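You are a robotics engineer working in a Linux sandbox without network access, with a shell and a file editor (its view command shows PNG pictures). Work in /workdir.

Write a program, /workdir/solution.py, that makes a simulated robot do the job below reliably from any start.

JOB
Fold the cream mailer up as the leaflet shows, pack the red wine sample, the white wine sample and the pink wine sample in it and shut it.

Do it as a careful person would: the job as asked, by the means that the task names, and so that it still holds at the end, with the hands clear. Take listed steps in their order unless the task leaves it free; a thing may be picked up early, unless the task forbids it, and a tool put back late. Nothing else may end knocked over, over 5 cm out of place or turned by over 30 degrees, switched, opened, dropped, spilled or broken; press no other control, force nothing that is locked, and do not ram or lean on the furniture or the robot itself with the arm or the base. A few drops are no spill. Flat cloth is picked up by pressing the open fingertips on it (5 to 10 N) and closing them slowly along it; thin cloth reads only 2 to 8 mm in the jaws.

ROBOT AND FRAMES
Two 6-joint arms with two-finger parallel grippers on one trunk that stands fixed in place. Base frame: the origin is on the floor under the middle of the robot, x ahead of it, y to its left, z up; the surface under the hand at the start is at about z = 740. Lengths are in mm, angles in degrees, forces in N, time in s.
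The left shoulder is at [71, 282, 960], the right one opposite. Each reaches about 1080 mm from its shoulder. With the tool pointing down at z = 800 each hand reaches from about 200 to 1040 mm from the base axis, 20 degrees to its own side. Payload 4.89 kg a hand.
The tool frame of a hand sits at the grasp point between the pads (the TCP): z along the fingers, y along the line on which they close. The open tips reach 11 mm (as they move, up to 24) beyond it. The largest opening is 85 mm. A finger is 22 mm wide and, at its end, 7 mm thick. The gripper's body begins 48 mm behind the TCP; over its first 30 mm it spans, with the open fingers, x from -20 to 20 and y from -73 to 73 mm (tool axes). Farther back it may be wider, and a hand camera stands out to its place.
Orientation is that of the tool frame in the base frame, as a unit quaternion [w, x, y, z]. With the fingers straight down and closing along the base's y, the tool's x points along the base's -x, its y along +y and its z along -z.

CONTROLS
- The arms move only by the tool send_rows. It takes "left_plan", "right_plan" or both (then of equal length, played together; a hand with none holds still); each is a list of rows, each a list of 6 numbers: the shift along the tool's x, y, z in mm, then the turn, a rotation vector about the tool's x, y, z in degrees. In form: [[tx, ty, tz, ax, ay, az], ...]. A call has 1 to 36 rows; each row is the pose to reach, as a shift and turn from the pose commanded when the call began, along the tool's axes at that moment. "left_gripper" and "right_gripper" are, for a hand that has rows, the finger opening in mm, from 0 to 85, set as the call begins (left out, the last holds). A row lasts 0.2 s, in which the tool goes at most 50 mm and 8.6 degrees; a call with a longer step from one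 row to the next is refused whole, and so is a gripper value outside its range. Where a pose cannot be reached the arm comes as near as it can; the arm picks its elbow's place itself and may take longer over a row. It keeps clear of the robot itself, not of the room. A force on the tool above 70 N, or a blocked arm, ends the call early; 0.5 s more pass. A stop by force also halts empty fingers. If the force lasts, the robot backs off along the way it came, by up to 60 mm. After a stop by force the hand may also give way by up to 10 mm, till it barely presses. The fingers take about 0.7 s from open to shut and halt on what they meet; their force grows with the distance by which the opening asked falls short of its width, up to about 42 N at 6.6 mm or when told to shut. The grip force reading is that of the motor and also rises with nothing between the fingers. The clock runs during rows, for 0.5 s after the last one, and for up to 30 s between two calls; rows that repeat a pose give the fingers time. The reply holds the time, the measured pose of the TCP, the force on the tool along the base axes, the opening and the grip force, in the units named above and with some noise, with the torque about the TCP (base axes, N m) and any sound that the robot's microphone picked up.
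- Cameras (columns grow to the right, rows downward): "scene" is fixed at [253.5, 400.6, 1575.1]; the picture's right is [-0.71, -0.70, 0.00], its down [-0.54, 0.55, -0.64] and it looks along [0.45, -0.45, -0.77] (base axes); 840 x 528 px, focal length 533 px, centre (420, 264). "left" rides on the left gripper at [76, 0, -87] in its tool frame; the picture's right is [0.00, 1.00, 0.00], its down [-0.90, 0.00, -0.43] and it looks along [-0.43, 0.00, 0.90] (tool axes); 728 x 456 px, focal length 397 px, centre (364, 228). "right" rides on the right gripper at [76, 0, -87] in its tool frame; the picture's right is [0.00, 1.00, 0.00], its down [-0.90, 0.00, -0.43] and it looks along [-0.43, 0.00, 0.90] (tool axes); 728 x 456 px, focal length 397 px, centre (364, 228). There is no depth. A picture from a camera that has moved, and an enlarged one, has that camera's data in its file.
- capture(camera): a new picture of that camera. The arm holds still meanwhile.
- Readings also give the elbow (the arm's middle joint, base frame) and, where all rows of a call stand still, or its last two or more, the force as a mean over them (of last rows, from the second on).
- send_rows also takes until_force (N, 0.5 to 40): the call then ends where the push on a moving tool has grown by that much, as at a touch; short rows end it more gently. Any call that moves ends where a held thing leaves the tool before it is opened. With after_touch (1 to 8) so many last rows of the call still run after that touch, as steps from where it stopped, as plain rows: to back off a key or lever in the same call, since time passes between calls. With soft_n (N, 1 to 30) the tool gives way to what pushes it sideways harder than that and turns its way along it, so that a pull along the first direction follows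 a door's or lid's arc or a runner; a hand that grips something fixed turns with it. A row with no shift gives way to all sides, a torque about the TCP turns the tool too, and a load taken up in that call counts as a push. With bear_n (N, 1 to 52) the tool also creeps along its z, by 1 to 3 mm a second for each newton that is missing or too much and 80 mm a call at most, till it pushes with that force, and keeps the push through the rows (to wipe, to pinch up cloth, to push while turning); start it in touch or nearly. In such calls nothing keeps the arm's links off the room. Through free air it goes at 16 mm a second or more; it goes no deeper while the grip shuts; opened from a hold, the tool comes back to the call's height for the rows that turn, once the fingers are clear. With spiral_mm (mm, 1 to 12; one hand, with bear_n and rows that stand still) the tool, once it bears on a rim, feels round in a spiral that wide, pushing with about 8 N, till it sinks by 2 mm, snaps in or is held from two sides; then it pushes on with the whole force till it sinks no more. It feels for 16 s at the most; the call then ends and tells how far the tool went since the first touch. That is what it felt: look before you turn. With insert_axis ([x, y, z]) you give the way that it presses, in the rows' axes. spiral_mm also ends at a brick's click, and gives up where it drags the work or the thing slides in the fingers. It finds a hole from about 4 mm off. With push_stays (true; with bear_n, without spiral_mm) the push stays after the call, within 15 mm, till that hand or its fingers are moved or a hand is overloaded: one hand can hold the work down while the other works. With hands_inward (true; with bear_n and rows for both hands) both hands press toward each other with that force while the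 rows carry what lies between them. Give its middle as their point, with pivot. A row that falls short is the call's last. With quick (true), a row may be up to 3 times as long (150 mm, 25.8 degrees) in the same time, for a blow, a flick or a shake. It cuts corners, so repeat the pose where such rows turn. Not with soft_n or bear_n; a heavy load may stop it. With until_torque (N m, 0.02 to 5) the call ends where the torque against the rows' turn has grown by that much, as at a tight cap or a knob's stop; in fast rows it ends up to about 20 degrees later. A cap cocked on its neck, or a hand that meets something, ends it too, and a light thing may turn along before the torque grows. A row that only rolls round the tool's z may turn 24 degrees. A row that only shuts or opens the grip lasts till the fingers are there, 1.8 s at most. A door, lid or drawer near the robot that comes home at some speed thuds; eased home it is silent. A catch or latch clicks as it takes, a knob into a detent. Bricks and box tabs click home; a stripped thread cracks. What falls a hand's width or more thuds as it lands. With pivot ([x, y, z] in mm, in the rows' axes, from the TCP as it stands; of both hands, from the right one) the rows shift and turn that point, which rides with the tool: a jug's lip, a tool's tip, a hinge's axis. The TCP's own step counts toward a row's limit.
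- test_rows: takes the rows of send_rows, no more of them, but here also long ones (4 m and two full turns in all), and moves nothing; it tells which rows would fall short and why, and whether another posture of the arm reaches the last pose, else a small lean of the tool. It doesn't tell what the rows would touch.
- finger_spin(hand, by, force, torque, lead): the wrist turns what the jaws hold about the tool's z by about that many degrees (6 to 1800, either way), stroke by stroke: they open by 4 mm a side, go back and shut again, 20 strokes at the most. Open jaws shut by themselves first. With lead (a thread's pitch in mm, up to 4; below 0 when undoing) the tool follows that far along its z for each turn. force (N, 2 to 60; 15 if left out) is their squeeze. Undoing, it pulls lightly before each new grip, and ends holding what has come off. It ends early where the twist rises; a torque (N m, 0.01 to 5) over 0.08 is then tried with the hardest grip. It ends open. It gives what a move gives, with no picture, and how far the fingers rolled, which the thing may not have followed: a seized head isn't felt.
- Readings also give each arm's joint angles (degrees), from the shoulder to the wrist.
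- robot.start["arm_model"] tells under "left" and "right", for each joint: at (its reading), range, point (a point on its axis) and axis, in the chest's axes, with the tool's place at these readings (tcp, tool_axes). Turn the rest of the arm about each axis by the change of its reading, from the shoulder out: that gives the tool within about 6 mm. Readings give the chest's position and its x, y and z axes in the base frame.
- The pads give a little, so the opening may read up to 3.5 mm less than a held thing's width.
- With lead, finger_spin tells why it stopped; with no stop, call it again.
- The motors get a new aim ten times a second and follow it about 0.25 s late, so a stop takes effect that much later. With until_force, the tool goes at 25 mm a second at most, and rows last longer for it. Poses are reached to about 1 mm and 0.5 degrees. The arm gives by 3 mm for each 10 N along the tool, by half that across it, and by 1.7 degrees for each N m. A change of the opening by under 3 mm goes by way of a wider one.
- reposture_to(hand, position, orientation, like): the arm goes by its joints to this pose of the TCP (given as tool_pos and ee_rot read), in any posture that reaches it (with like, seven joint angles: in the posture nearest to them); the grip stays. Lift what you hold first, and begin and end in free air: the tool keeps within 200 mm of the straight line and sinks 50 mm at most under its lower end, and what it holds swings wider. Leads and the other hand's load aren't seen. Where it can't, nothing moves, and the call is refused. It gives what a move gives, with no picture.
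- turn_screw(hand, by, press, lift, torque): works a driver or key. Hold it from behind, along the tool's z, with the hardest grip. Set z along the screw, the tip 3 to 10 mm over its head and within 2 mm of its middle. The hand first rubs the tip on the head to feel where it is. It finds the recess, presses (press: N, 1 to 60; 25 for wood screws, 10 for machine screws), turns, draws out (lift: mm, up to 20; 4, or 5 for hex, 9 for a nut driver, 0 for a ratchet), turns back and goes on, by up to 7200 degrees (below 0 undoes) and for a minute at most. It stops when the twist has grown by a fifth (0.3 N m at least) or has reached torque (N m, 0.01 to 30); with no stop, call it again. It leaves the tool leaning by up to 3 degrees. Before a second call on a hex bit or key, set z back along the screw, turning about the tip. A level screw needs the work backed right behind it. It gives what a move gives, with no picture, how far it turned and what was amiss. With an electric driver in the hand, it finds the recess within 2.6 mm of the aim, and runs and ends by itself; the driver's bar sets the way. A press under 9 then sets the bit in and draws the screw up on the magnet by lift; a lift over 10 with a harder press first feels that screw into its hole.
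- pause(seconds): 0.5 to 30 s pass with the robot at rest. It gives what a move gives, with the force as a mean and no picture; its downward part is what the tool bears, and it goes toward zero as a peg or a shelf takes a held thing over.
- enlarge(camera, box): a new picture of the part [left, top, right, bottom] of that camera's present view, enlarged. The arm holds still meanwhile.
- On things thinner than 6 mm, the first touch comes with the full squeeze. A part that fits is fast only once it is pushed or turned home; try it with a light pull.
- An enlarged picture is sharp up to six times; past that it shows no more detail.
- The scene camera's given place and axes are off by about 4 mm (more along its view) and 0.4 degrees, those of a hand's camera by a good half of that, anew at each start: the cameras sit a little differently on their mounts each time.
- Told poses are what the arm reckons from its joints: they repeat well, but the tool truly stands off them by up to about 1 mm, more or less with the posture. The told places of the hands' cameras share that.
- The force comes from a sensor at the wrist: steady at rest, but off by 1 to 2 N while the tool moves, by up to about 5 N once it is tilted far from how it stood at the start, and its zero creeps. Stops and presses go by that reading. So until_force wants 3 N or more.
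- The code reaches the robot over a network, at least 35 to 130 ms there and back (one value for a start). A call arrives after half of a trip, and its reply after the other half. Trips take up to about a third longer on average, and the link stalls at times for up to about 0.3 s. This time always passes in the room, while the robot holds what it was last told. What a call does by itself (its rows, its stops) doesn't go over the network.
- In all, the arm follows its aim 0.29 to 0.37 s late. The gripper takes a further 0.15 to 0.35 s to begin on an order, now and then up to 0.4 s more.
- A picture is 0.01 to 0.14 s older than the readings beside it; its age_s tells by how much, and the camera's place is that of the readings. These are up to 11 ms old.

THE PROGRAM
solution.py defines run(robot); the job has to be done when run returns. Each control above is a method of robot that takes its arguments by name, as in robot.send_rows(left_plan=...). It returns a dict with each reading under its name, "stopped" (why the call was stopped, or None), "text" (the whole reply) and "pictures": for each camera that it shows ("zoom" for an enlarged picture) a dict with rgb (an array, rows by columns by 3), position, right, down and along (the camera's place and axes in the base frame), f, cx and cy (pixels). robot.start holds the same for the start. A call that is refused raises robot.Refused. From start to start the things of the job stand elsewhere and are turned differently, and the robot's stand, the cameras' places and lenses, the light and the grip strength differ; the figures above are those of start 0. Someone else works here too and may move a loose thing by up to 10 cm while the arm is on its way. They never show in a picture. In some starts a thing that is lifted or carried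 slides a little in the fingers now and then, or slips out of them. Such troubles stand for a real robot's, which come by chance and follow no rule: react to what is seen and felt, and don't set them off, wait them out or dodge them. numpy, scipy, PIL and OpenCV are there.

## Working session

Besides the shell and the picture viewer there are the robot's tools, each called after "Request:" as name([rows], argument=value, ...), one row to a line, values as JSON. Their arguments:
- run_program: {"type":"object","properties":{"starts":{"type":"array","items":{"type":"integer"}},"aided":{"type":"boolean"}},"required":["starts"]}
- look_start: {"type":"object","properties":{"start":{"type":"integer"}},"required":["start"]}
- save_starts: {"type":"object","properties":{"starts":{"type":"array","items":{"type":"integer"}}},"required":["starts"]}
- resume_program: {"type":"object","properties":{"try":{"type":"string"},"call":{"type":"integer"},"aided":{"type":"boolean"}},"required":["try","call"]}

Start 0 reads:
time_s: 0.0
left_tool_pos: [701.2, 334.7, 991.5]
left_ee_rot: [0.0, 0.0, 1.0, 0.0]
left_force: [0.0, 0.0, 0.0]
left_moment: [0.0, 0.0, 0.0]
left_finger_gap: 85.1
left_finger_force: 0.0
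left_joint angles: [-4.4, 22.0, 0.0, 85.9, 107.9, 90.0, -4.4]
left_elbow: [220.1, 425.0, 1353.9]
right_tool_pos: [590.6, -253.8, 1042.2]
right_ee_rot: [0.0, 0.0, 1.0, 0.0]
right_force: [0.0, 0.0, 0.0]
right_moment: [0.0, 0.0, 0.0]
right_finger_gap: 85.1
right_finger_force: 0.0
right_joint angles: [3.5, 8.1, 0.0, 96.1, 104.2, 90.0, 3.4]
right_elbow: [119.0, -408.9, 1380.9]
chest position: [-0.0, -0.1, 960.0]
chest axes: [[1.0, -0.0004, 0.0], [0.0004, 1.0, 0.0], [0.0, 0.0, 1.0]]
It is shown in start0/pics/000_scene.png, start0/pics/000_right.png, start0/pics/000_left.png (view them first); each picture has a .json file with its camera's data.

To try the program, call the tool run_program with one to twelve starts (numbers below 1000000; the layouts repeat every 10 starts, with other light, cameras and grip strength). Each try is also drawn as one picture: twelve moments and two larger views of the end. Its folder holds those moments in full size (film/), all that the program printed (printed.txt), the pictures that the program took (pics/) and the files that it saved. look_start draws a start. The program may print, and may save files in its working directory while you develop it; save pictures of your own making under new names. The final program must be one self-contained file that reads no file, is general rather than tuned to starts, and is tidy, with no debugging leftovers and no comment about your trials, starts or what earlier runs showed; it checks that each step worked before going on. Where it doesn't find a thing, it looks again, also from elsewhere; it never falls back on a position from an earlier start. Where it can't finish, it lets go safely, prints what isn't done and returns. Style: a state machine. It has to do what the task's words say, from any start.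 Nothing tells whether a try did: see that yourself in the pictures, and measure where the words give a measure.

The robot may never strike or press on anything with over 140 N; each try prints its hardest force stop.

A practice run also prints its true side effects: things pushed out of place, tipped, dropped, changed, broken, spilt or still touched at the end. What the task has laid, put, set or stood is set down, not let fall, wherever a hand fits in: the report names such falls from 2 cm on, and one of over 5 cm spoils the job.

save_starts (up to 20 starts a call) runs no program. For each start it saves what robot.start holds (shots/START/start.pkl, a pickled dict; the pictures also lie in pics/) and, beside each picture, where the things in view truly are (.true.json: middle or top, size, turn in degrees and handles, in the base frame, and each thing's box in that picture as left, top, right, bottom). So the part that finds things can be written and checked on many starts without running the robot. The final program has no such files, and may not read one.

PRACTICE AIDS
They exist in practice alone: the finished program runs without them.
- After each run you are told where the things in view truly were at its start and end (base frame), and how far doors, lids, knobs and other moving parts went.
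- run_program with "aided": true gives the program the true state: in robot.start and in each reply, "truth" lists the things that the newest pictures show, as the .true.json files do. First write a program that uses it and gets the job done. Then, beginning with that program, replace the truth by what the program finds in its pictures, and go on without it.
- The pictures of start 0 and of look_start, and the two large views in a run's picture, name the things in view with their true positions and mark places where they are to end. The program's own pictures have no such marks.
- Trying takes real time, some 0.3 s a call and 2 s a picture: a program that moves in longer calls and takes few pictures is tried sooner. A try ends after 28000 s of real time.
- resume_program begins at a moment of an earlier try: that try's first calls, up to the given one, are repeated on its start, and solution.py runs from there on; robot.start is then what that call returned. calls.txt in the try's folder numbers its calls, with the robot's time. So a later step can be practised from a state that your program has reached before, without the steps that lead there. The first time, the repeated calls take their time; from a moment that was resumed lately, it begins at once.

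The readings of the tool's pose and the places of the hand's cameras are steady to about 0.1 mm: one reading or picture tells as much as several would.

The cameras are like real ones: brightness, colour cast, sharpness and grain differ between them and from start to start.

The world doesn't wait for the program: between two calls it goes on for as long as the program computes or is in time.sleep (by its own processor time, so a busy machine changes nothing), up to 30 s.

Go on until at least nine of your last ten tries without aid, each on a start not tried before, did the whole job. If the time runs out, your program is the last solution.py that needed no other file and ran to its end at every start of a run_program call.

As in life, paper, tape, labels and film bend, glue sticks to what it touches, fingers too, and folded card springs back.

```bash
cd /workdir; ls -laR . | head -60; for f in start0/pics/*.json; do echo $f; cat $f; echo; done; nproc; free -g; python3 -V
```

```text
.:
total 16
drwxr-xr-x  4 agent agent 4096 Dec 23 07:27 .
drwxr-xr-x 22 root  root  4096 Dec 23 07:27 ..
drwxr-xr-x  2 agent agent 4096 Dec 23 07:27 pics
drwxr-xr-x  3 agent agent 4096 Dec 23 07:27 start0

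./pics:
total 8
drwxr-xr-x 2 agent agent 4096 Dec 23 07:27 .
drwxr-xr-x 4 agent agent 4096 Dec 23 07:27 ..

./start0:
total 12
drwxr-xr-x 3 agent agent 4096 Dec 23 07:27 .
drwxr-xr-x 4 agent agent 4096 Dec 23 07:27 ..
drwxr-xr-x 2 agent agent 4096 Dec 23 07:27 pics

./start0/pics:
total 1556
drwxr-xr-x 2 agent agent   4096 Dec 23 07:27 .
drwxr-xr-x 3 agent agent   4096 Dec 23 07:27 ..
-rw-r--r-- 1 agent agent    194 Jan  1  1970 000_left.json
-rw-r--r-- 1 agent agent 459171 Jan  1  1970 000_left.png
-rw-r--r-- 1 agent agent    195 Jan  1  1970 000_right.json
-rw-r--r-- 1 agent agent 455599 Jan  1  1970 000_right.png
-rw-r--r-- 1 agent agent    196 Jan  1  1970 000_scene.json
-rw-r--r-- 1 agent agent 648733 Jan  1  1970 000_scene.png
start0/pics/000_left.json
{"position": [625.4, 334.2, 1078.5], "right": [-0.0006, 1.0, -0.0019], "down": [0.9032, 0.0014, 0.4292], "along": [0.4292, -0.0015, -0.9032], "f": 397.4, "cx": 364.0, "cy": 228.0, "age_s": 0.03}
start0/pics/000_right.json
{"position": [516.0, -253.1, 1129.1], "right": [-0.0011, 1.0, -0.0016], "down": [0.9036, 0.0017, 0.4285], "along": [0.4285, -0.001, -0.9036], "f": 397.4, "cx": 364.0, "cy": 228.0, "age_s": 0.034}
start0/pics/000_scene.json
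{"position": [253.5, 400.6, 1575.1], "right": [-0.7112, -0.703, 0.0], "down": [-0.5412, 0.5474, -0.6383], "along": [0.4488, -0.4539, -0.7698], "f": 532.9, "cx": 420.0, "cy": 264.0, "age_s": 0.059}
2
               total        used        free      shared  buff/cache   available
Mem:               3           0           3           0           0           3
Swap:              0           0           0
Python 3.13.15
```

View /workdir/start0/pics/000_scene.png

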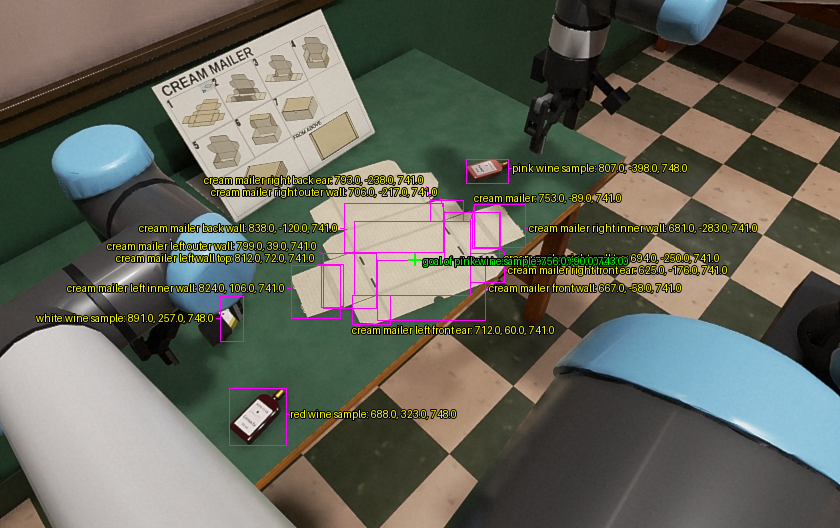

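View /workdir/start0/pics/000_right.png

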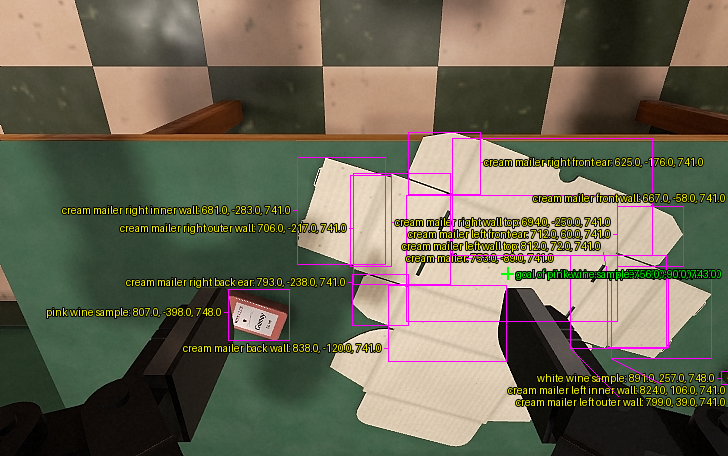

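View /workdir/start0/pics/000_left.png

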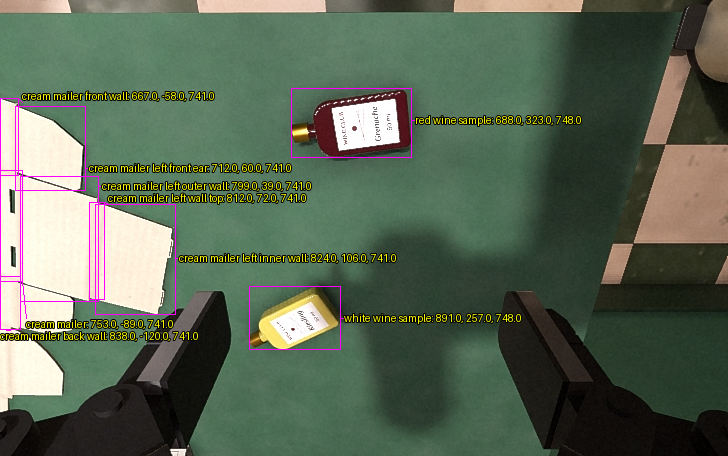

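Request:
save_starts(starts=[0,1,2,3,4,5,6,7,8,9])

```text
shots/0: start.pkl, pics/000_scene.true.json, pics/000_right.true.json, pics/000_left.true.json
shots/1: start.pkl, pics/000_scene.true.json, pics/000_right.true.json, pics/000_left.true.json
shots/2: start.pkl, pics/000_scene.true.json, pics/000_right.true.json, pics/000_left.true.json
shots/3: start.pkl, pics/000_scene.true.json, pics/000_right.true.json, pics/000_left.true.json
shots/4: start.pkl, pics/000_scene.true.json, pics/000_right.true.json, pics/000_left.true.json
shots/5: start.pkl, pics/000_scene.true.json, pics/000_right.true.json, pics/000_left.true.json
shots/6: start.pkl, pics/000_scene.true.json, pics/000_right.true.json, pics/000_left.true.json
shots/7: start.pkl, pics/000_scene.true.json, pics/000_right.true.json, pics/000_left.true.json
shots/8: start.pkl, pics/000_scene.true.json, pics/000_right.true.json, pics/000_left.true.json
shots/9: start.pkl, pics/000_scene.true.json, pics/000_right.true.json, pics/000_left.true.json
```

```bash
cd /workdir; ls -R shots/0; cat shots/0/pics/000_scene.true.json; echo; python3 -c "
import pickle
s=pickle.load(open('shots/0/start.pkl','rb'))
for k,v in s.items():
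    if k=='pictures':
        for c,p in v.items(): print(c,{a:(b.shape if a=='rgb' else b) for a,b in p.items()})
    else: print(k,v)
"; pip list 2>/dev/null
```

```text
shots/0:
pics
start.pkl

shots/0/pics:
000_left.json
000_left.png
000_left.true.json
000_right.json
000_right.png
000_right.true.json
000_scene.json
000_scene.png
000_scene.true.json
{"time_s": 0.0, "things": [{"name": "cream mailer", "centre": [753.0, -89.0, 741.0], "size": [206.0, 117.0, 3.0], "yaw": -110.0, "tilt": 0, "foot_top_z": [740.0, 743.0], "box": [354, 221, 470, 295]}, {"name": "red wine sample", "centre": [688.0, 323.0, 748.0], "size": [46.0, 96.0, 17.0], "yaw": -172.0, "tilt": 0, "foot_top_z": [740.0, 757.0], "box": [229, 388, 286, 445]}, {"name": "cream mailer inside", "top": [756.0, -90.0, 743.0], "size": [162.0, 90.0], "yaw": -110.0}, {"name": "white wine sample", "centre": [891.0, 257.0, 748.0], "size": [46.0, 96.0, 17.0], "yaw": -151.0, "tilt": 0, "foot_top_z": [740.0, 757.0], "box": [220, 296, 243, 341]}, {"name": "pink wine sample", "centre": [807.0, -398.0, 748.0], "size": [46.0, 96.0, 17.0], "yaw": 158.0, "tilt": 0, "foot_top_z": [740.0, 757.0], "box": [466, 159, 508, 183]}, {"name": "cream mailer right front ear", "centre": [625.0, -176.0, 741.0], "handles": [[622.0, -197.0, 741.0]], "moves": "turns", "axis": [-0.94, 0.34, 0.0], "pivot": [632.0, -151.0, 741.0], "now": -0.0, "shut_open": [90.0, 0.0], "box": [470, 253, 504, 282]}, {"name": "cream mailer right inner wall", "centre": [681.0, -283.0, 741.0], "handles": [[673.0, -306.0, 741.0]], "moves": "turns", "axis": [-0.94, 0.34, 0.0], "pivot": [692.0, -253.0, 741.0], "now": 0.0, "shut_open": [90.0, 0.0], "box": [474, 204, 525, 247]}, {"name": "cream mailer right wall top", "centre": [694.0, -250.0, 741.0], "moves": "turns", "axis":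 [-0.94, 0.34, 0.0], "pivot": [695.0, -247.0, 741.0], "now": 0.0, "shut_open": [90.0, 0.0], "box": [472, 212, 500, 248]}, {"name": "cream mailer right outer wall", "centre": [706.0, -217.0, 741.0], "moves": "turns", "axis": [-0.94, 0.34, 0.0], "pivot": [717.0, -186.0, 741.0], "now": -0.0, "shut_open": [90.0, 0.0], "box": [444, 212, 499, 260]}, {"name": "cream mailer left inner wall", "centre": [824.0, 106.0, 741.0], "handles": [[832.0, 128.0, 741.0]], "moves": "turns", "axis": [0.94, -0.34, 0.0], "pivot": [813.0, 75.0, 741.0], "now": 0.0, "shut_open": [90.0, 0.0], "box": [291, 265, 340, 318]}, {"name": "cream mailer right back ear", "centre": [793.0, -238.0, 741.0], "handles": [[783.0, -256.0, 741.0]], "moves": "turns", "axis": [-0.94, 0.34, 0.0], "pivot": [804.0, -214.0, 741.0], "now": 0.0, "shut_open": [90.0, 0.0], "box": [430, 200, 463, 221]}, {"name": "cream mailer front wall", "centre": [667.0, -58.0, 741.0], "moves": "turns", "axis": [0.34, 0.94, 0.0], "pivot": [698.0, -69.0, 741.0], "now": 0.0, "shut_open": [90.0, 0.0], "box": [377, 260, 485, 320]}, {"name": "cream mailer left front ear", "centre": [712.0, 60.0, 741.0], "handles": [[722.0, 78.0, 741.0]], "moves": "turns", "axis": [0.94, -0.34, 0.0], "pivot": [701.0, 36.0, 741.0], "now": -0.0, "shut_open": [90.0, 0.0], "box": [352, 295, 390, 324]}, {"name": "cream mailer left wall top", "centre": [812.0, 72.0, 741.0], "moves": "turns", "axis": [0.94, -0.34, 0.0], "pivot": [810.0, 69.0, 741.0], "now": 0.0, "shut_open": [90.0, 0.0], "box": [321, 264, 343, 307]}, {"name": "cream mailer left outer wall", "centre": [799.0, 39.0, 741.0], "moves": "turns", "axis": [0.94, -0.34, 0.0], "pivot": [788.0, 8.0, 741.0], "now": -0.0, "shut_open": [90.0, 0.0], "box": [323, 253, 376, 308]}, {"name": "cream mailer back wall", "centre":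 [838.0, -120.0, 741.0], "moves": "turns", "axis": [-0.34, -0.94, 0.0], "pivot": [808.0, -109.0, 741.0], "now": -0.0, "shut_open": [90.0, 0.0], "box": [344, 203, 443, 252]}]}
stopped None
text time_s: 0.0
left_tool_pos: [701.2, 334.7, 991.5]
left_ee_rot: [0.0, 0.0, 1.0, 0.0]
left_force: [0.0, 0.0, 0.0]
left_moment: [0.0, 0.0, 0.0]
left_finger_gap: 85.1
left_finger_force: 0.0
left_joint angles: [-4.4, 22.0, 0.0, 85.9, 107.9, 90.0, -4.4]
left_elbow: [220.1, 425.0, 1353.9]
right_tool_pos: [590.6, -253.8, 1042.2]
right_ee_rot: [0.0, 0.0, 1.0, 0.0]
right_force: [0.0, 0.0, 0.0]
right_moment: [0.0, 0.0, 0.0]
right_finger_gap: 85.1
right_finger_force: 0.0
right_joint angles: [3.5, 8.1, 0.0, 96.1, 104.2, 90.0, 3.4]
right_elbow: [119.0, -408.9, 1380.9]
chest position: [-0.0, -0.1, 960.0]
chest axes: [[1.0, -0.0004, 0.0], [0.0004, 1.0, 0.0], [0.0, 0.0, 1.0]]
time_s 0.0
left_tool_pos [701.2, 334.7, 991.5]
left_ee_rot [0.0, 0.0, 1.0, 0.0]
left_force [0.0, 0.0, 0.0]
left_moment [0.0, 0.0, 0.0]
left_finger_gap 85.1
left_finger_force 0.0
left_joint angles [-4.4, 22.0, 0.0, 85.9, 107.9, 90.0, -4.4]
left_elbow [220.1, 425.0, 1353.9]
right_tool_pos [590.6, -253.8, 1042.2]
right_ee_rot [0.0, 0.0, 1.0, 0.0]
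right_force [0.0, 0.0, 0.0]
right_moment [0.0, 0.0, 0.0]
right_finger_gap 85.1
right_finger_force 0.0
right_joint angles [3.5, 8.1, 0.0, 96.1, 104.2, 90.0, 3.4]
right_elbow [119.0, -408.9, 1380.9]
chest position [-0.0, -0.1, 960.0]
chest axes [[1.0, -0.0004, 0.0], [0.0004, 1.0, 0.0], [0.0, 0.0, 1.0]]
scene {'position': array([ 253.5,  400.6, 1575.1]), 'right': array([-0.7112, -0.703 ,  0.    ]), 'down': array([-0.5412,  0.5474, -0.6383]), 'along': array([ 0.4488, -0.4539, -0.7698]), 'f': 532.9, 'cx': 420.0, 'cy': 264.0, 'age_s': 0.059, 'rgb': (528, 840, 3)}
right {'position': array([ 516. , -253.1, 1129.1]), 'right': array([-0.0011,  1.    , -0.0016]), 'down': array([0.9036, 0.0017, 0.4285]), 'along': array([ 0.4285, -0.001 , -0.9036]), 'f': 397.4, 'cx': 364.0, 'cy': 228.0, 'age_s': 0.034, 'rgb': (456, 728, 3)}
left {'position': array([ 625.4,  334.2, 1078.5]), 'right': array([-6.0e-04,  1.0e+00, -1.9e-03]), 'down': array([0.9032, 0.0014, 0.4292]), 'along': array([ 0.4292, -0.0015, -0.9032]), 'f': 397.4, 'cx': 364.0, 'cy': 228.0, 'age_s': 0.03, 'rgb': (456, 728, 3)}
arm_model {'left': {'at': [-4.41, 22.05, 0.0, 85.85, 107.9, 90.0, -4.41], 'range': [[-170.0, 170.0], [-95.0, 112.0], [0.0, 0.0], [2.0, 164.0], [-66.0, 273.0], [-170.0, 170.0], [-175.0, 175.0]], 'point': [[60.0, 420.0, 0.0], [70.6, 282.4, 0.0], [70.6, 282.4, 0.0], [219.6, 425.3, 393.9], [591.5, 454.0, 273.4], [601.3, 327.4, 273.4], [701.0, 335.1, 173.4]], 'axis': [[0.0, 0.0, -1.0], [-0.077, 0.997, 0.0], [0.0, 0.0, 0.0], [-0.077, 0.997, 0.0], [0.077, -0.997, 0.0], [0.997, 0.077, 0.0], [0.0, -0.0001, 1.0]], 'slides': [False, False, False, False, False, False, False], 'tcp': [701.0, 335.1, 31.4], 'tool_axes': [[-1.0, -0.0002, 0.0], [-0.0002, 1.0, 0.0], [0.0, 0.0001, -1.0]]}, 'right': {'at': [3.46, 8.11, 0.0, 96.12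, 104.2, 89.97, 3.44], 'range': [[-170.0, 170.0], [-95.0, 112.0], [0.0, 0.0], [2.0, 164.0], [-66.0, 273.0], [-170.0, 170.0], [-175.0, 175.0]], 'point': [[60.0, -420.0, 0.0], [51.7, -282.3, 0.0], [51.7, -282.3, 0.0], [119.5, -409.4, 420.7], [498.7, -386.5, 324.3], [491.1, -259.7, 324.3], [590.8, -253.6, 224.3]], 'axis': [[0.0, 0.0, 1.0], [-0.0603, 0.9982, 0.0], [0.0, 0.0, 0.0], [-0.0603, 0.9982, 0.0], [0.0603, -0.9982, 0.0], [-0.9982, -0.0603, 0.0006], [-0.0006, 0.0005, -1.0]], 'slides': [False, False, False, False, False, False, False], 'tcp': [590.7, -253.6, 82.2], 'tool_axes': [[-1.0, -0.0003, 0.0006], [-0.0003, 1.0, 0.0005], [-0.0006, 0.0005, -1.0]]}}
```

```bash
cd /workdir; python3 -c "
from PIL import Image
for a in range(2):
  W=Image.new('RGB',(1680,1584))
  for i in range(5):
    W.paste(Image.open(f'shots/{a*5+i}/pics/000_scene.png'),((i%2)*840,(i//2)*528))
  W.save(f'pics/scenes{a}.png')
"
```

```text
(no output)
```

View /workdir/pics/scenes0.png

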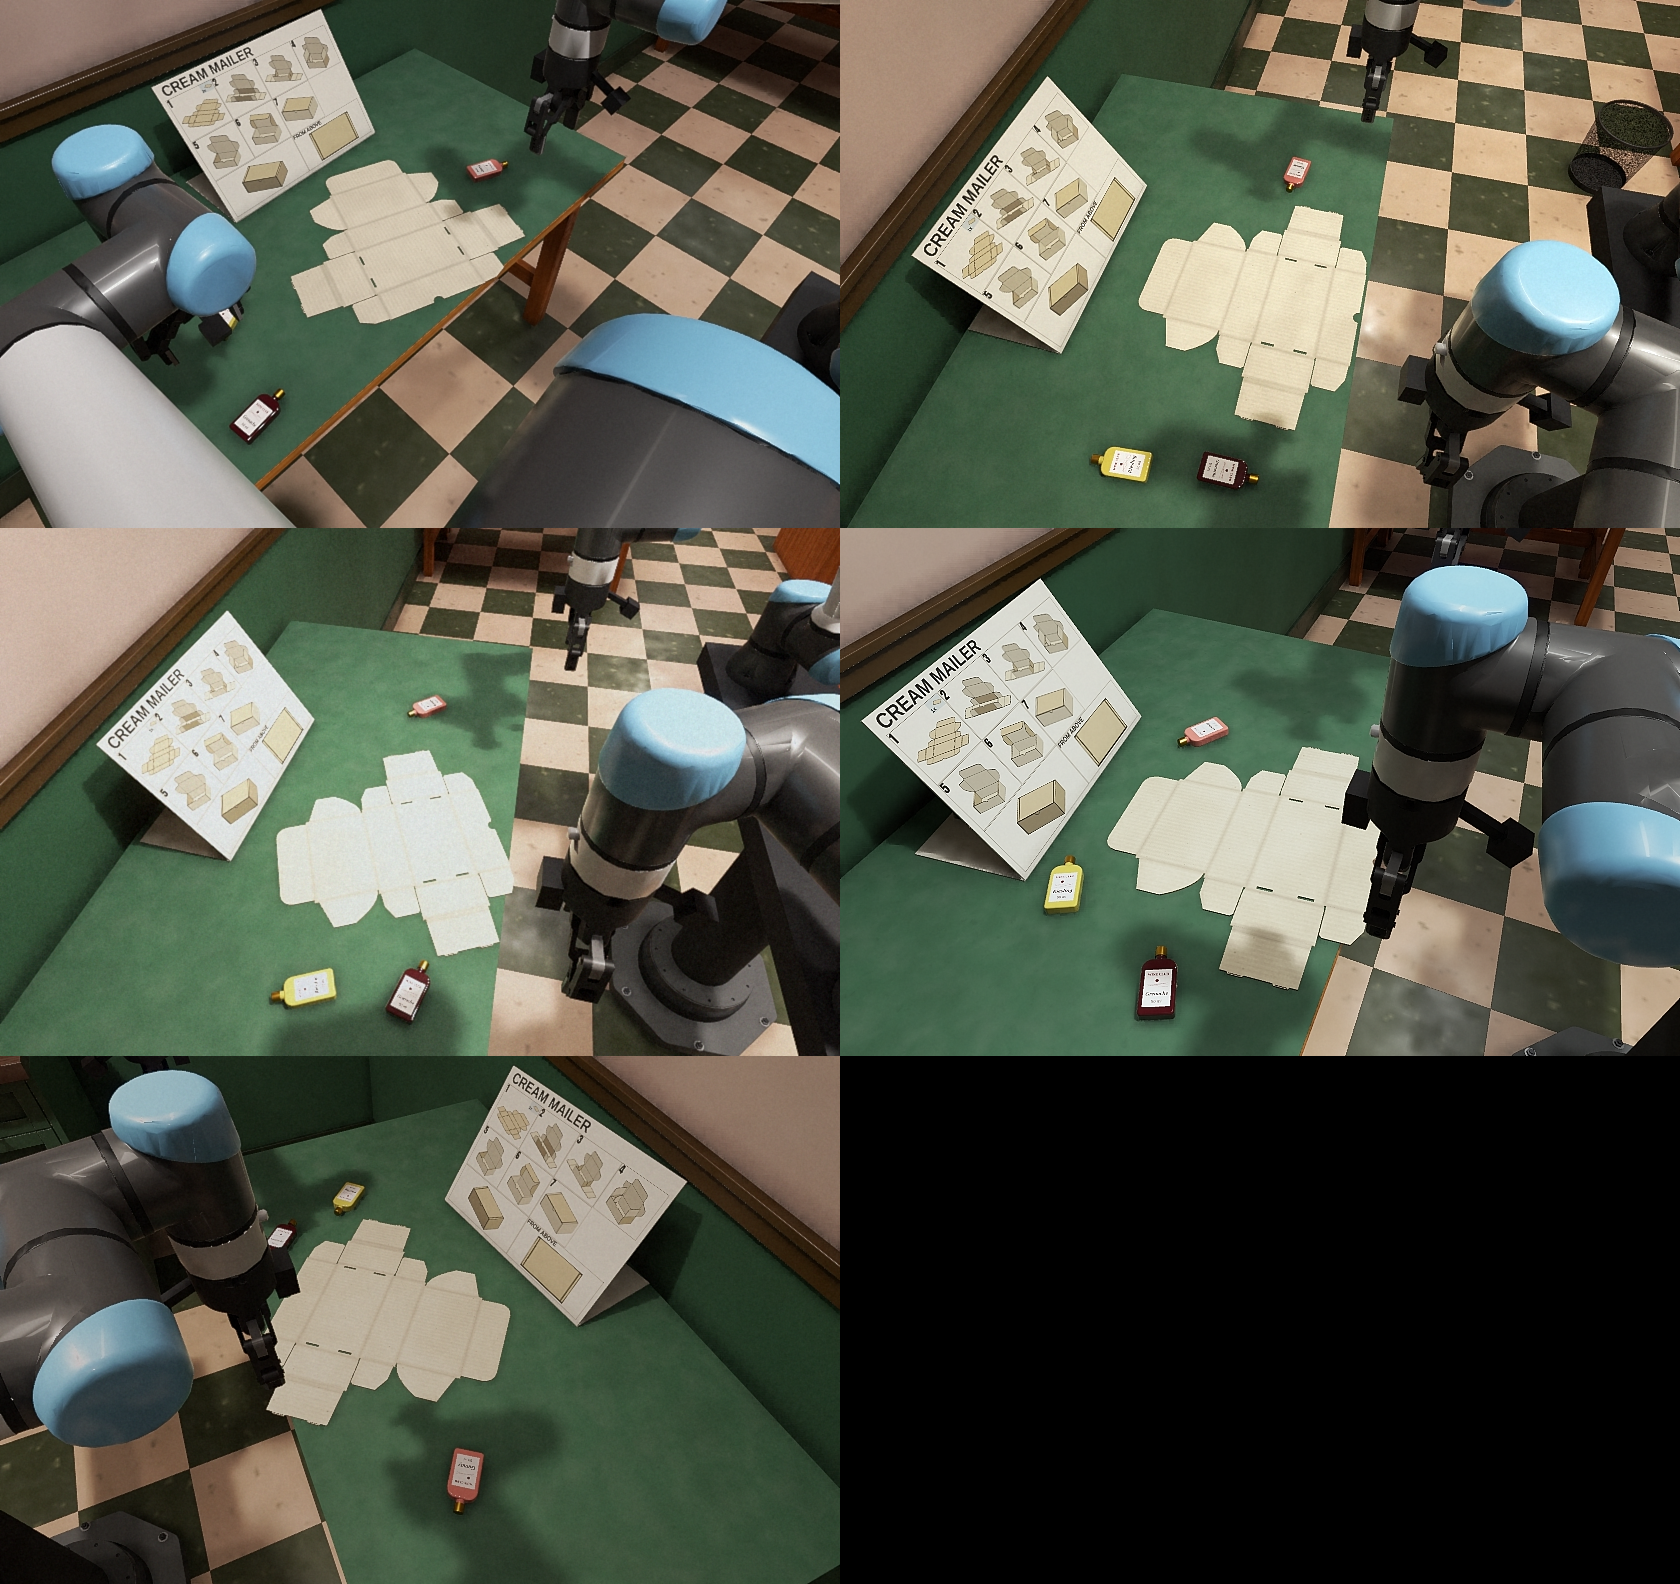

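View /workdir/pics/scenes1.png

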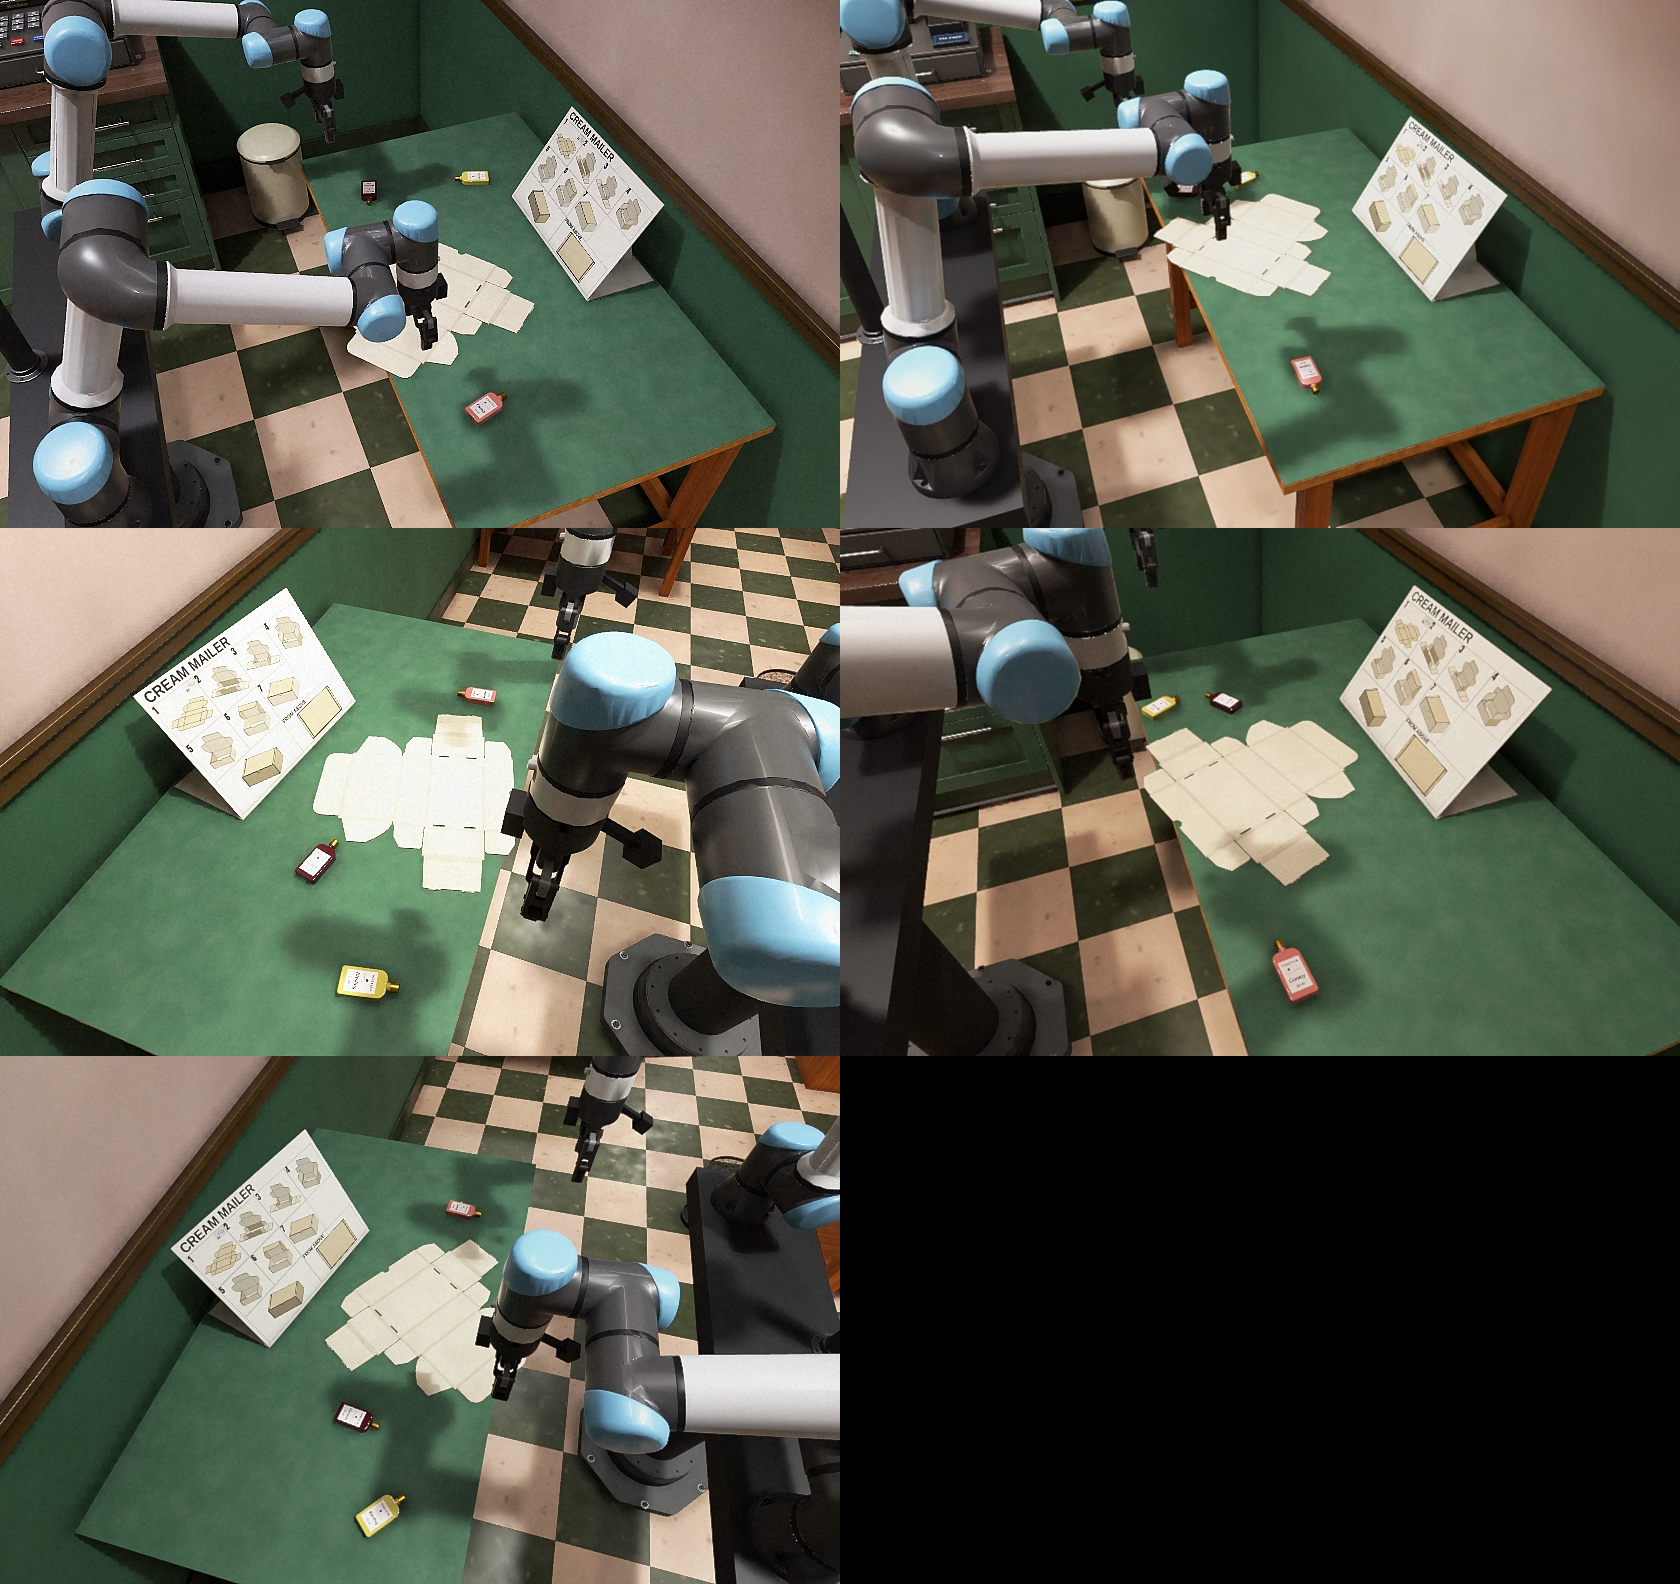

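```bash
cd /workdir; python3 -c "
import json,pickle
for i in range(10):
  T={}
  for c in ['scene','left','right']:
    for t in json.load(open(f'shots/{i}/pics/000_{c}.true.json'))['things']: T[t['name']]=t
  s=pickle.load(open(f'shots/{i}/start.pkl','rb'))
  print(i, s['left_tool_pos'], s['right_tool_pos'], s['chest position'], s['pictures']['scene']['position'])
  for n,t in T.items():
    if 'moves' not in t: print('   ',n,t.get('centre',t.get('top')),t.get('size'),t.get('yaw'))
  print('   ',[n[13:] for n,t in T.items() if 'moves' in t])
"; python3 -c "import numpy,scipy,cv2,PIL;print(numpy.__version__,scipy.__version__,cv2.__version__,PIL.__version__)"; python3 -c "import matplotlib"; python3 -c "import mujoco"; which gcc
```

```text
0 [701.2, 334.7, 991.5] [590.6, -253.8, 1042.2] [-0.0, -0.1, 960.0] [ 253.5  400.6 1575.1]
    cream mailer [753.0, -89.0, 741.0] [206.0, 117.0, 3.0] -110.0
    red wine sample [688.0, 323.0, 748.0] [46.0, 96.0, 17.0] -172.0
    cream mailer inside [756.0, -90.0, 743.0] [162.0, 90.0] -110.0
    white wine sample [891.0, 257.0, 748.0] [46.0, 96.0, 17.0] -151.0
    pink wine sample [807.0, -398.0, 748.0] [46.0, 96.0, 17.0] 158.0
    ['right front ear', 'right inner wall', 'right wall top', 'right outer wall', 'left inner wall', 'right back ear', 'front wall', 'left front ear', 'left wall top', 'left outer wall', 'back wall']
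1 [541.6, 141.1, 1069.9] [672.7, -406.1, 1044.0] [0.0, 0.0, 960.1] [ 681.9  361.1 1657.4]
    cream mailer [736.0, -152.0, 741.0] [206.0, 117.0, 3.0] -91.0
    red wine sample [775.0, 181.0, 748.0] [46.0, 96.0, 17.0] 91.0
    cream mailer inside [740.0, -152.0, 743.0] [162.0, 90.0] -91.0
    white wine sample [949.0, 209.0, 748.0] [46.0, 96.0, 17.0] -85.0
    pink wine sample [802.0, -473.0, 748.0] [46.0, 96.0, 17.0] -7.0
    ['right inner wall', 'right wall top', 'right front ear', 'right outer wall', 'right back ear', 'left front ear', 'left inner wall', 'front wall', 'left wall top', 'right lid wing', 'left outer wall']
2 [550.3, 527.9, 1051.5] [547.9, -118.8, 989.8] [0.1, -0.0, 960.0] [ 654.4  812.1 1556.4]
    cream mailer [756.0, 189.0, 741.0] [206.0, 117.0, 3.0] -65.0
    red wine sample [732.0, 491.0, 748.0] [46.0, 96.0, 17.0] 166.0
    cream mailer inside [760.0, 191.0, 743.0] [162.0, 90.0] -65.0
    white wine sample [895.0, 527.0, 748.0] [46.0, 96.0, 17.0] -65.0
    pink wine sample [846.0, -189.0, 748.0] [46.0, 96.0, 17.0] -47.0
    ['right front ear', 'left inner wall', 'left wall top', 'front wall', 'right wall top', 'right inner wall', 'left outer wall', 'right outer wall', 'left front ear', 'left back ear']
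3 [551.2, 317.6, 997.2] [611.2, -182.4, 1067.3] [-0.1, 0.0, 959.7] [ 527.3  695.5 1468.8]
    cream mailer [714.0, 83.0, 741.0] [206.0, 117.0, 3.0] -84.0
    red wine sample [801.0, 374.0, 748.0] [46.0, 96.0, 17.0] -155.0
    cream mailer inside [718.0, 84.0, 743.0] [162.0, 90.0] -84.0
    white wine sample [1004.0, 289.0, 748.0] [46.0, 96.0, 17.0] -152.0
    pink wine sample [980.0, -104.0, 748.0] [46.0, 96.0, 17.0] -32.0
    ['left front ear', 'left inner wall', 'left wall top', 'left outer wall', 'right front ear', 'right inner wall', 'right wall top', 'front wall', 'left back ear', 'right outer wall', 'right back ear']
4 [586.8, 366.2, 1025.4] [606.6, -183.7, 1050.9] [0.1, -0.0, 959.9] [ 620.5 -573.  1553.1]
    cream mailer [766.0, 79.0, 741.0] [206.0, 117.0, 3.0] -130.0
    red wine sample [706.0, 307.0, 748.0] [46.0, 96.0, 17.0] -44.0
    cream mailer inside [769.0, 77.0, 743.0] [162.0, 90.0] -130.0
    white wine sample [865.0, 364.0, 748.0] [46.0, 96.0, 17.0] 134.0
    pink wine sample [812.0, -312.0, 748.0] [46.0, 96.0, 17.0] 143.0
    ['right inner wall', 'right wall top', 'right outer wall', 'right back ear', 'left front ear', 'front wall', 'right front ear', 'right lid wing', 'left outer wall', 'left wall top', 'back wall']
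5 [691.7, 310.8, 1019.6] [693.4, -342.4, 980.0] [0.1, -0.1, 959.9] [  384.5 -1182.6  2069.5]
    cream mailer [861.0, -40.0, 741.0] [206.0, 117.0, 3.0] 129.0
    red wine sample [803.0, 346.0, 748.0] [46.0, 96.0, 17.0] 163.0
    cream mailer inside [858.0, -42.0, 743.0] [162.0, 90.0] 129.0
    white wine sample [1100.0, 302.0, 748.0] [46.0, 96.0, 17.0] 71.0
    pink wine sample [822.0, -421.0, 748.0] [46.0, 96.0, 17.0] -74.0
    ['tuck flap', 'left lid wing', 'lid', 'left back ear', 'right inner wall', 'back wall', 'right wall top', 'right lid wing', 'right front ear', 'right outer wall', 'left outer wall']
6 [537.6, 292.6, 1036.9] [607.6, -231.3, 1064.4] [0.2, 0.2, 959.9] [  293.2 -1361.5  1853.9]
    cream mailer [754.0, 69.0, 741.0] [206.0, 117.0, 3.0] -52.0
    red wine sample [709.0, 401.0, 748.0] [46.0, 96.0, 17.0] -114.0
    cream mailer inside [757.0, 72.0, 743.0] [162.0, 90.0] -52.0
    white wine sample [888.0, 410.0, 748.0] [46.0, 96.0, 17.0] -69.0
    pink wine sample [749.0, -397.0, 748.0] [46.0, 96.0, 17.0] 177.0
    ['left inner wall', 'left wall top', 'left outer wall', 'left front ear', 'left back ear', 'right front ear', 'left lid wing', 'front wall', 'right outer wall', 'right wall top', 'back wall']
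7 [553.9, 334.1, 1052.3] [604.2, -171.3, 1041.9] [-0.3, 0.1, 960.0] [ 587.1  649.2 1551.4]
    cream mailer [740.0, -12.0, 741.0] [206.0, 117.0, 3.0] -75.0
    red wine sample [933.0, 243.0, 748.0] [46.0, 96.0, 17.0] 167.0
    cream mailer inside [744.0, -11.0, 743.0] [162.0, 90.0] -75.0
    white wine sample [753.0, 427.0, 748.0] [46.0, 96.0, 17.0] 102.0
    pink wine sample [780.0, -322.0, 748.0] [46.0, 96.0, 17.0] -84.0
    ['right front ear', 'front wall', 'right outer wall', 'right wall top', 'right inner wall', 'left inner wall', 'left wall top', 'left front ear', 'right back ear', 'left outer wall', 'back wall']
8 [674.6, 311.7, 1071.9] [539.9, -150.6, 1029.3] [-0.2, -0.1, 960.0] [ 530.3 -734.4 1504.7]
    cream mailer [724.0, -12.0, 741.0] [206.0, 117.0, 3.0] -71.0
    red wine sample [803.0, 294.0, 748.0] [46.0, 96.0, 17.0] 35.0
    cream mailer inside [728.0, -11.0, 743.0] [162.0, 90.0] -71.0
    white wine sample [664.0, 323.0, 748.0] [46.0, 96.0, 17.0] -63.0
    pink wine sample [703.0, -400.0, 748.0] [46.0, 96.0, 17.0] 3.0
    ['right front ear', 'front wall', 'left inner wall', 'left wall top', 'right outer wall', 'left front ear', 'right wall top', 'left outer wall', 'left back ear', 'right inner wall', 'left lid wing']
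9 [617.9, 317.8, 992.6] [547.1, -121.5, 1078.0] [-0.0, 0.0, 959.9] [ 674.6  670.7 1676.8]
    cream mailer [836.0, 54.0, 741.0] [206.0, 117.0, 3.0] 55.0
    red wine sample [878.0, 386.0, 748.0] [46.0, 96.0, 17.0] 83.0
    cream mailer inside [832.0, 56.0, 743.0] [162.0, 90.0] 55.0
    white wine sample [773.0, 548.0, 748.0] [46.0, 96.0, 17.0] 139.0
    pink wine sample [780.0, -266.0, 748.0] [46.0, 96.0, 17.0] 85.0
    ['tuck flap', 'right lid wing', 'lid', 'right back ear', 'back wall', 'left lid wing', 'left inner wall', 'left back ear', 'left wall top', 'left outer wall', 'right outer wall']
2.3.5 1.16.1 4.12.0 12.3.0Traceback (most recent call last):
  File "<string>", line 1, in <module>
    import matplotlib
ModuleNotFoundError: No module named 'matplotlib'
which: no gcc in (/usr/local/sbin:/usr/local/bin:/usr/sbin:/usr/bin:/sbin:/bin)
```

```bash
cd /workdir; cat > solution.py <<'EOF'
import numpy as np, json, pickle
from scipy.spatial.transform import Rotation as Rot
def q2R(q): return Rot.from_quat([q[1],q[2],q[3],q[0]]).as_matrix()
def down(yaw=0):
    return Rot.from_euler('z',yaw,degrees=True).as_matrix()@np.diag([-1.,1,-1])
def run(robot):
    last=[robot.start]
    def move(h,p,R,**k):
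        r=last[0]; p0=np.array(r[h+'_tool_pos']); R0=q2R(r[h+'_ee_rot'])
        d=R0.T@(np.array(p)-p0); w=Rot.from_matrix(R0.T@R).as_rotvec(degrees=True)
        n=int(max(np.linalg.norm(d)/40,np.linalg.norm(w)/7))+1
        rows=[list(np.r_[d,w]*(i+1)/n) for i in range(n)]
        last[0]=robot.send_rows(**{h+'_plan':rows},**k)
        print(last[0]['text']); print(list(last[0].keys()), list(last[0].get('pictures',{}).keys()))
    r=robot.enlarge(camera='scene',box=[20,40,310,360]); print(r['text'])
    for b in ([40,160,170,250],[90,110,220,200],[140,60,270,150],[90,220,220,310],[130,170,260,260],[180,130,310,220]):
        robot.enlarge(camera='scene',box=b)
    Ry=lambda a: Rot.from_euler('y',a,degrees=True).as_matrix()
    move('right',[600,-400,1050],down())
    move('left',[720,83,1150],Ry(25)@down())
    r=robot.capture(camera='left'); print(r['text']); print(json.dumps(r.get('truth')))
    move('left',[760,83,1020],Ry(25)@down(),left_gripper=0)
    r=robot.capture(camera='left'); print(json.dumps(r.get('truth')))
    robot.capture(camera='scene')
    move('left',[900,83,1020],Ry(-30)@down(),left_gripper=85)
    r=robot.capture(camera='left'); print(json.dumps(r.get('truth')))
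EOF
```

```text
(no output)
```

Request:
run_program(starts=[3], aided=true)

```text
start 3: the program ran to its end; ended at 11 s after 15 calls; force stops 0; side effects: none; picture: runs/002_start3/film.png
truly, at the start (base frame, mm): cream mailer middle [714.0, 83.0, 741.0], turned -84.0 degrees; red wine sample middle [801.0, 374.0, 748.0], turned -155.0 degrees; cream mailer inside top [718.0, 84.0, 743.0], turned -84.0 degrees; white wine sample middle [1004.0, 289.0, 748.0], turned -152.0 degrees; pink wine sample middle [980.0, -104.0, 748.0], turned -32.0 degrees; cream mailer left front ear middle [611.0, 198.0, 741.0], turned to -0.0 degrees (shut 90.0, open 0.0); cream mailer left inner wall middle [691.0, 289.0, 741.0], turned to 0.0 degrees (shut 90.0, open 0.0); cream mailer left wall top middle [695.0, 254.0, 741.0], turned to 0.0 degrees (shut 90.0, open 0.0); cream mailer left outer wall middle [699.0, 218.0, 741.0], turned to -0.0 degrees (shut 90.0, open 0.0); cream mailer right front ear middle [639.0, -52.0, 741.0], turned to -0.0 degrees (shut 90.0, open 0.0); cream mailer right inner wall middle [737.0, -123.0, 741.0], turned to 0.0 degrees (shut 90.0, open 0.0); cream mailer right wall top middle [734.0, -88.0, 741.0], turned to 0.0 degrees (shut 90.0, open 0.0); cream mailer front wall middle [624.0, 73.0, 741.0], turned to 0.0 degrees (shut 90.0, open 0.0); cream mailer left back ear middle [789.0, 218.0, 741.0], turned to 0.0 degrees (shut 90.0, open 0.0); cream mailer right outer wall middle [730.0, -52.0, 741.0], turned to -0.0 degrees (shut 90.0, open 0.0); cream mailer right back ear middle [818.0, -32.0, 741.0], turned to 0.0 degrees (shut 90.0, open 0.0)
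truly, at the end (base frame, mm): cream mailer middle [714.0, 83.0, 741.0], turned -84.0 degrees; red wine sample middle [801.0, 374.0, 748.0], turned -155.0 degrees; cream mailer inside top [718.0, 84.0, 743.0], turned -84.0 degrees; white wine sample middle [1004.0, 289.0, 748.0], turned -152.0 degrees; pink wine sample middle [980.0, -104.0, 748.0], turned -32.0 degrees; cream mailer lid middle [894.0, 103.0, 741.0], turned to -0.0 degrees (shut 90.0, open 0.0); cream mailer tuck flap middle [979.0, 113.0, 741.0], turned to -0.0 degrees (shut 90.0, open 0.0); cream mailer back wall middle [805.0, 93.0, 741.0], turned to -0.0 degrees (shut 90.0, open 0.0); cream mailer right lid wing middle [907.0, -12.0, 741.0], turned to 0.0 degrees (shut 90.0, open 0.0); cream mailer left lid wing middle [881.0, 219.0, 741.0], turned to 0.0 degrees (shut 90.0, open 0.0); cream mailer right back ear middle [818.0, -32.0, 741.0], turned to 0.0 degrees (shut 90.0, open 0.0); cream mailer left back ear middle [789.0, 218.0, 741.0], turned to 0.0 degrees (shut 90.0, open 0.0); mailer leaflet middle [1186.0, 107.0, 873.0], turned -83.0 degrees; cream mailer right outer wall middle [730.0, -52.0, 741.0], turned to -0.0 degrees (shut 90.0, open 0.0); cream mailer right wall top middle [734.0, -88.0, 741.0], turned to 0.0 degrees (shut 90.0, open 0.0); cream mailer left outer wall middle [699.0, 218.0, 741.0], turned to -0.0 degrees (shut 90.0, open 0.0)
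truly, parts that move: cream mailer left front ear turns from 90 (shut) to 0 (open) degrees: -0 at the start, -0 to -0 on the way, -0 at the end; cream mailer left inner wall turns from 90 (shut) to 0 (open) degrees: 0 at the start, 0 to 0 on the way, 0 at the end; cream mailer left wall top turns from 90 (shut) to 0 (open) degrees: 0 at the start, 0 to 0 on the way, 0 at the end; cream mailer left outer wall turns from 90 (shut) to 0 (open) degrees: -0 at the start, -0 to -0 on the way, -0 at the end; cream mailer right front ear turns from 90 (shut) to 0 (open) degrees: -0 at the start, -0 to -0 on the way, -0 at the end; cream mailer right inner wall turns from 90 (shut) to 0 (open) degrees: 0 at the start, 0 to 0 on the way, 0 at the end; cream mailer right wall top turns from 90 (shut) to 0 (open) degrees: 0 at the start, 0 to 0 on the way, 0 at the end; cream mailer front wall turns from 90 (shut) to 0 (open) degrees: 0 at the start, 0 to 0 on the way, 0 at the end
: "white wine sample", "centre": [1004.0, 289.0, 748.0], "size": [46.0, 96.0, 17.0], "yaw": -152.0, "tilt": 0, "foot_top_z": [740.0, 757.0]}, {"name": "pink wine sample", "centre": [980.0, -104.0, 748.0], "size": [46.0, 96.0, 17.0], "yaw": -32.0, "tilt": 0, "foot_top_z": [740.0, 757.0]}, {"name": "cream mailer lid", "centre": [894.0, 103.0, 741.0], "moves": "turns", "axis": [0.11, -0.99, 0.0], "pivot": [837.0, 97.0, 741.0], "now": -0.0, "shut_open": [90.0, 0.0]}, {"name": "cream mailer tuck flap", "centre": [979.0, 113.0, 741.0], "handles": [[1000.0, 115.0, 741.0]], "moves": "turns", "axis": [0.11, -0.99, 0.0], "pivot": [950.0, 110.0, 741.0], "now": -0.0, "shut_open": [90.0, 0.0]}, {"name": "cream mailer back wall", "centre": [805.0, 93.0, 741.0], "moves": "turns", "axis": [0.11, -0.99, 0.0], "pivot": [772.0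, 90.0, 741.0], "now": -0.0, "shut_open": [90.0, 0.0]}, {"name": "cream mailer right lid wing", "centre": [907.0, -12.0, 741.0], "handles": [[921.0, -34.0, 741.0]], "moves": "turns", "axis": [-0.99, -0.11, 0.0], "pivot": [902.0, 12.0, 741.0], "now": 0.0, "shut_open": [90.0, 0.0]}, {"name": "cream mailer left lid wing", "centre": [881.0, 219.0, 741.0], "handles": [[890.0, 244.0, 741.0]], "moves": "turns", "axis": [0.99, 0.11, 0.0], "pivot": [882.0, 195.0, 741.0], "now": 0.0, "shut_open": [90.0, 0.0]}, {"name": "cream mailer right back ear", "centre": [818.0, -32.0, 741.0], "handles": [[816.0, -53.0, 741.0]], "moves": "turns", "axis": [-0.99, -0.11, 0.0], "pivot": [817.0, -6.0, 741.0], "now": 0.0, "shut_open": [90.0, 0.0]}, {"name": "cream mailer left back ear", "centre": [789.0, 218.0, 741.0], "handles": [[783.0, 238.0, 741.0]], "moves": "turns", "axis": [0.99, 0.11, 0.0], "pivot": [794.0, 193.0, 741.0], "now": 0.0, "shut_open": [90.0, 0.0]}, {"name": "mailer leaflet", "centre": [1186.0, 107.0, 873.0], "size": [420.0, 193.0, 265.0], "yaw": -83.0, "tilt": 0, "foot_top_z": [740.0, 1005.0]}, {"name": "cream mailer right outer wall", "centre": [730.0, -52.0, 741.0], "moves": "turns", "axis": [-0.99, -0.11, 0.0], "pivot": [726.0, -19.0, 741.0], "now": -0.0, "shut_open": [90.0, 0.0]}, {"name": "cream mailer right wall top", "centre": [734.0, -88.0, 741.0], "moves": "turns", "axis": [-0.99, -0.11, 0.0], "pivot": [733.0, -84.0, 741.0], "now": 0.0, "shut_open": [90.0, 0.0]}, {"name": "cream mailer left outer wall", "centre": [699.0, 218.0, 741.0], "moves": "turns", "axis": [0.99, 0.11, 0.0], "pivot": [703.0, 186.0, 741.0], "now": -0.0, "shut_open": [90.0, 0.0]}]
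```

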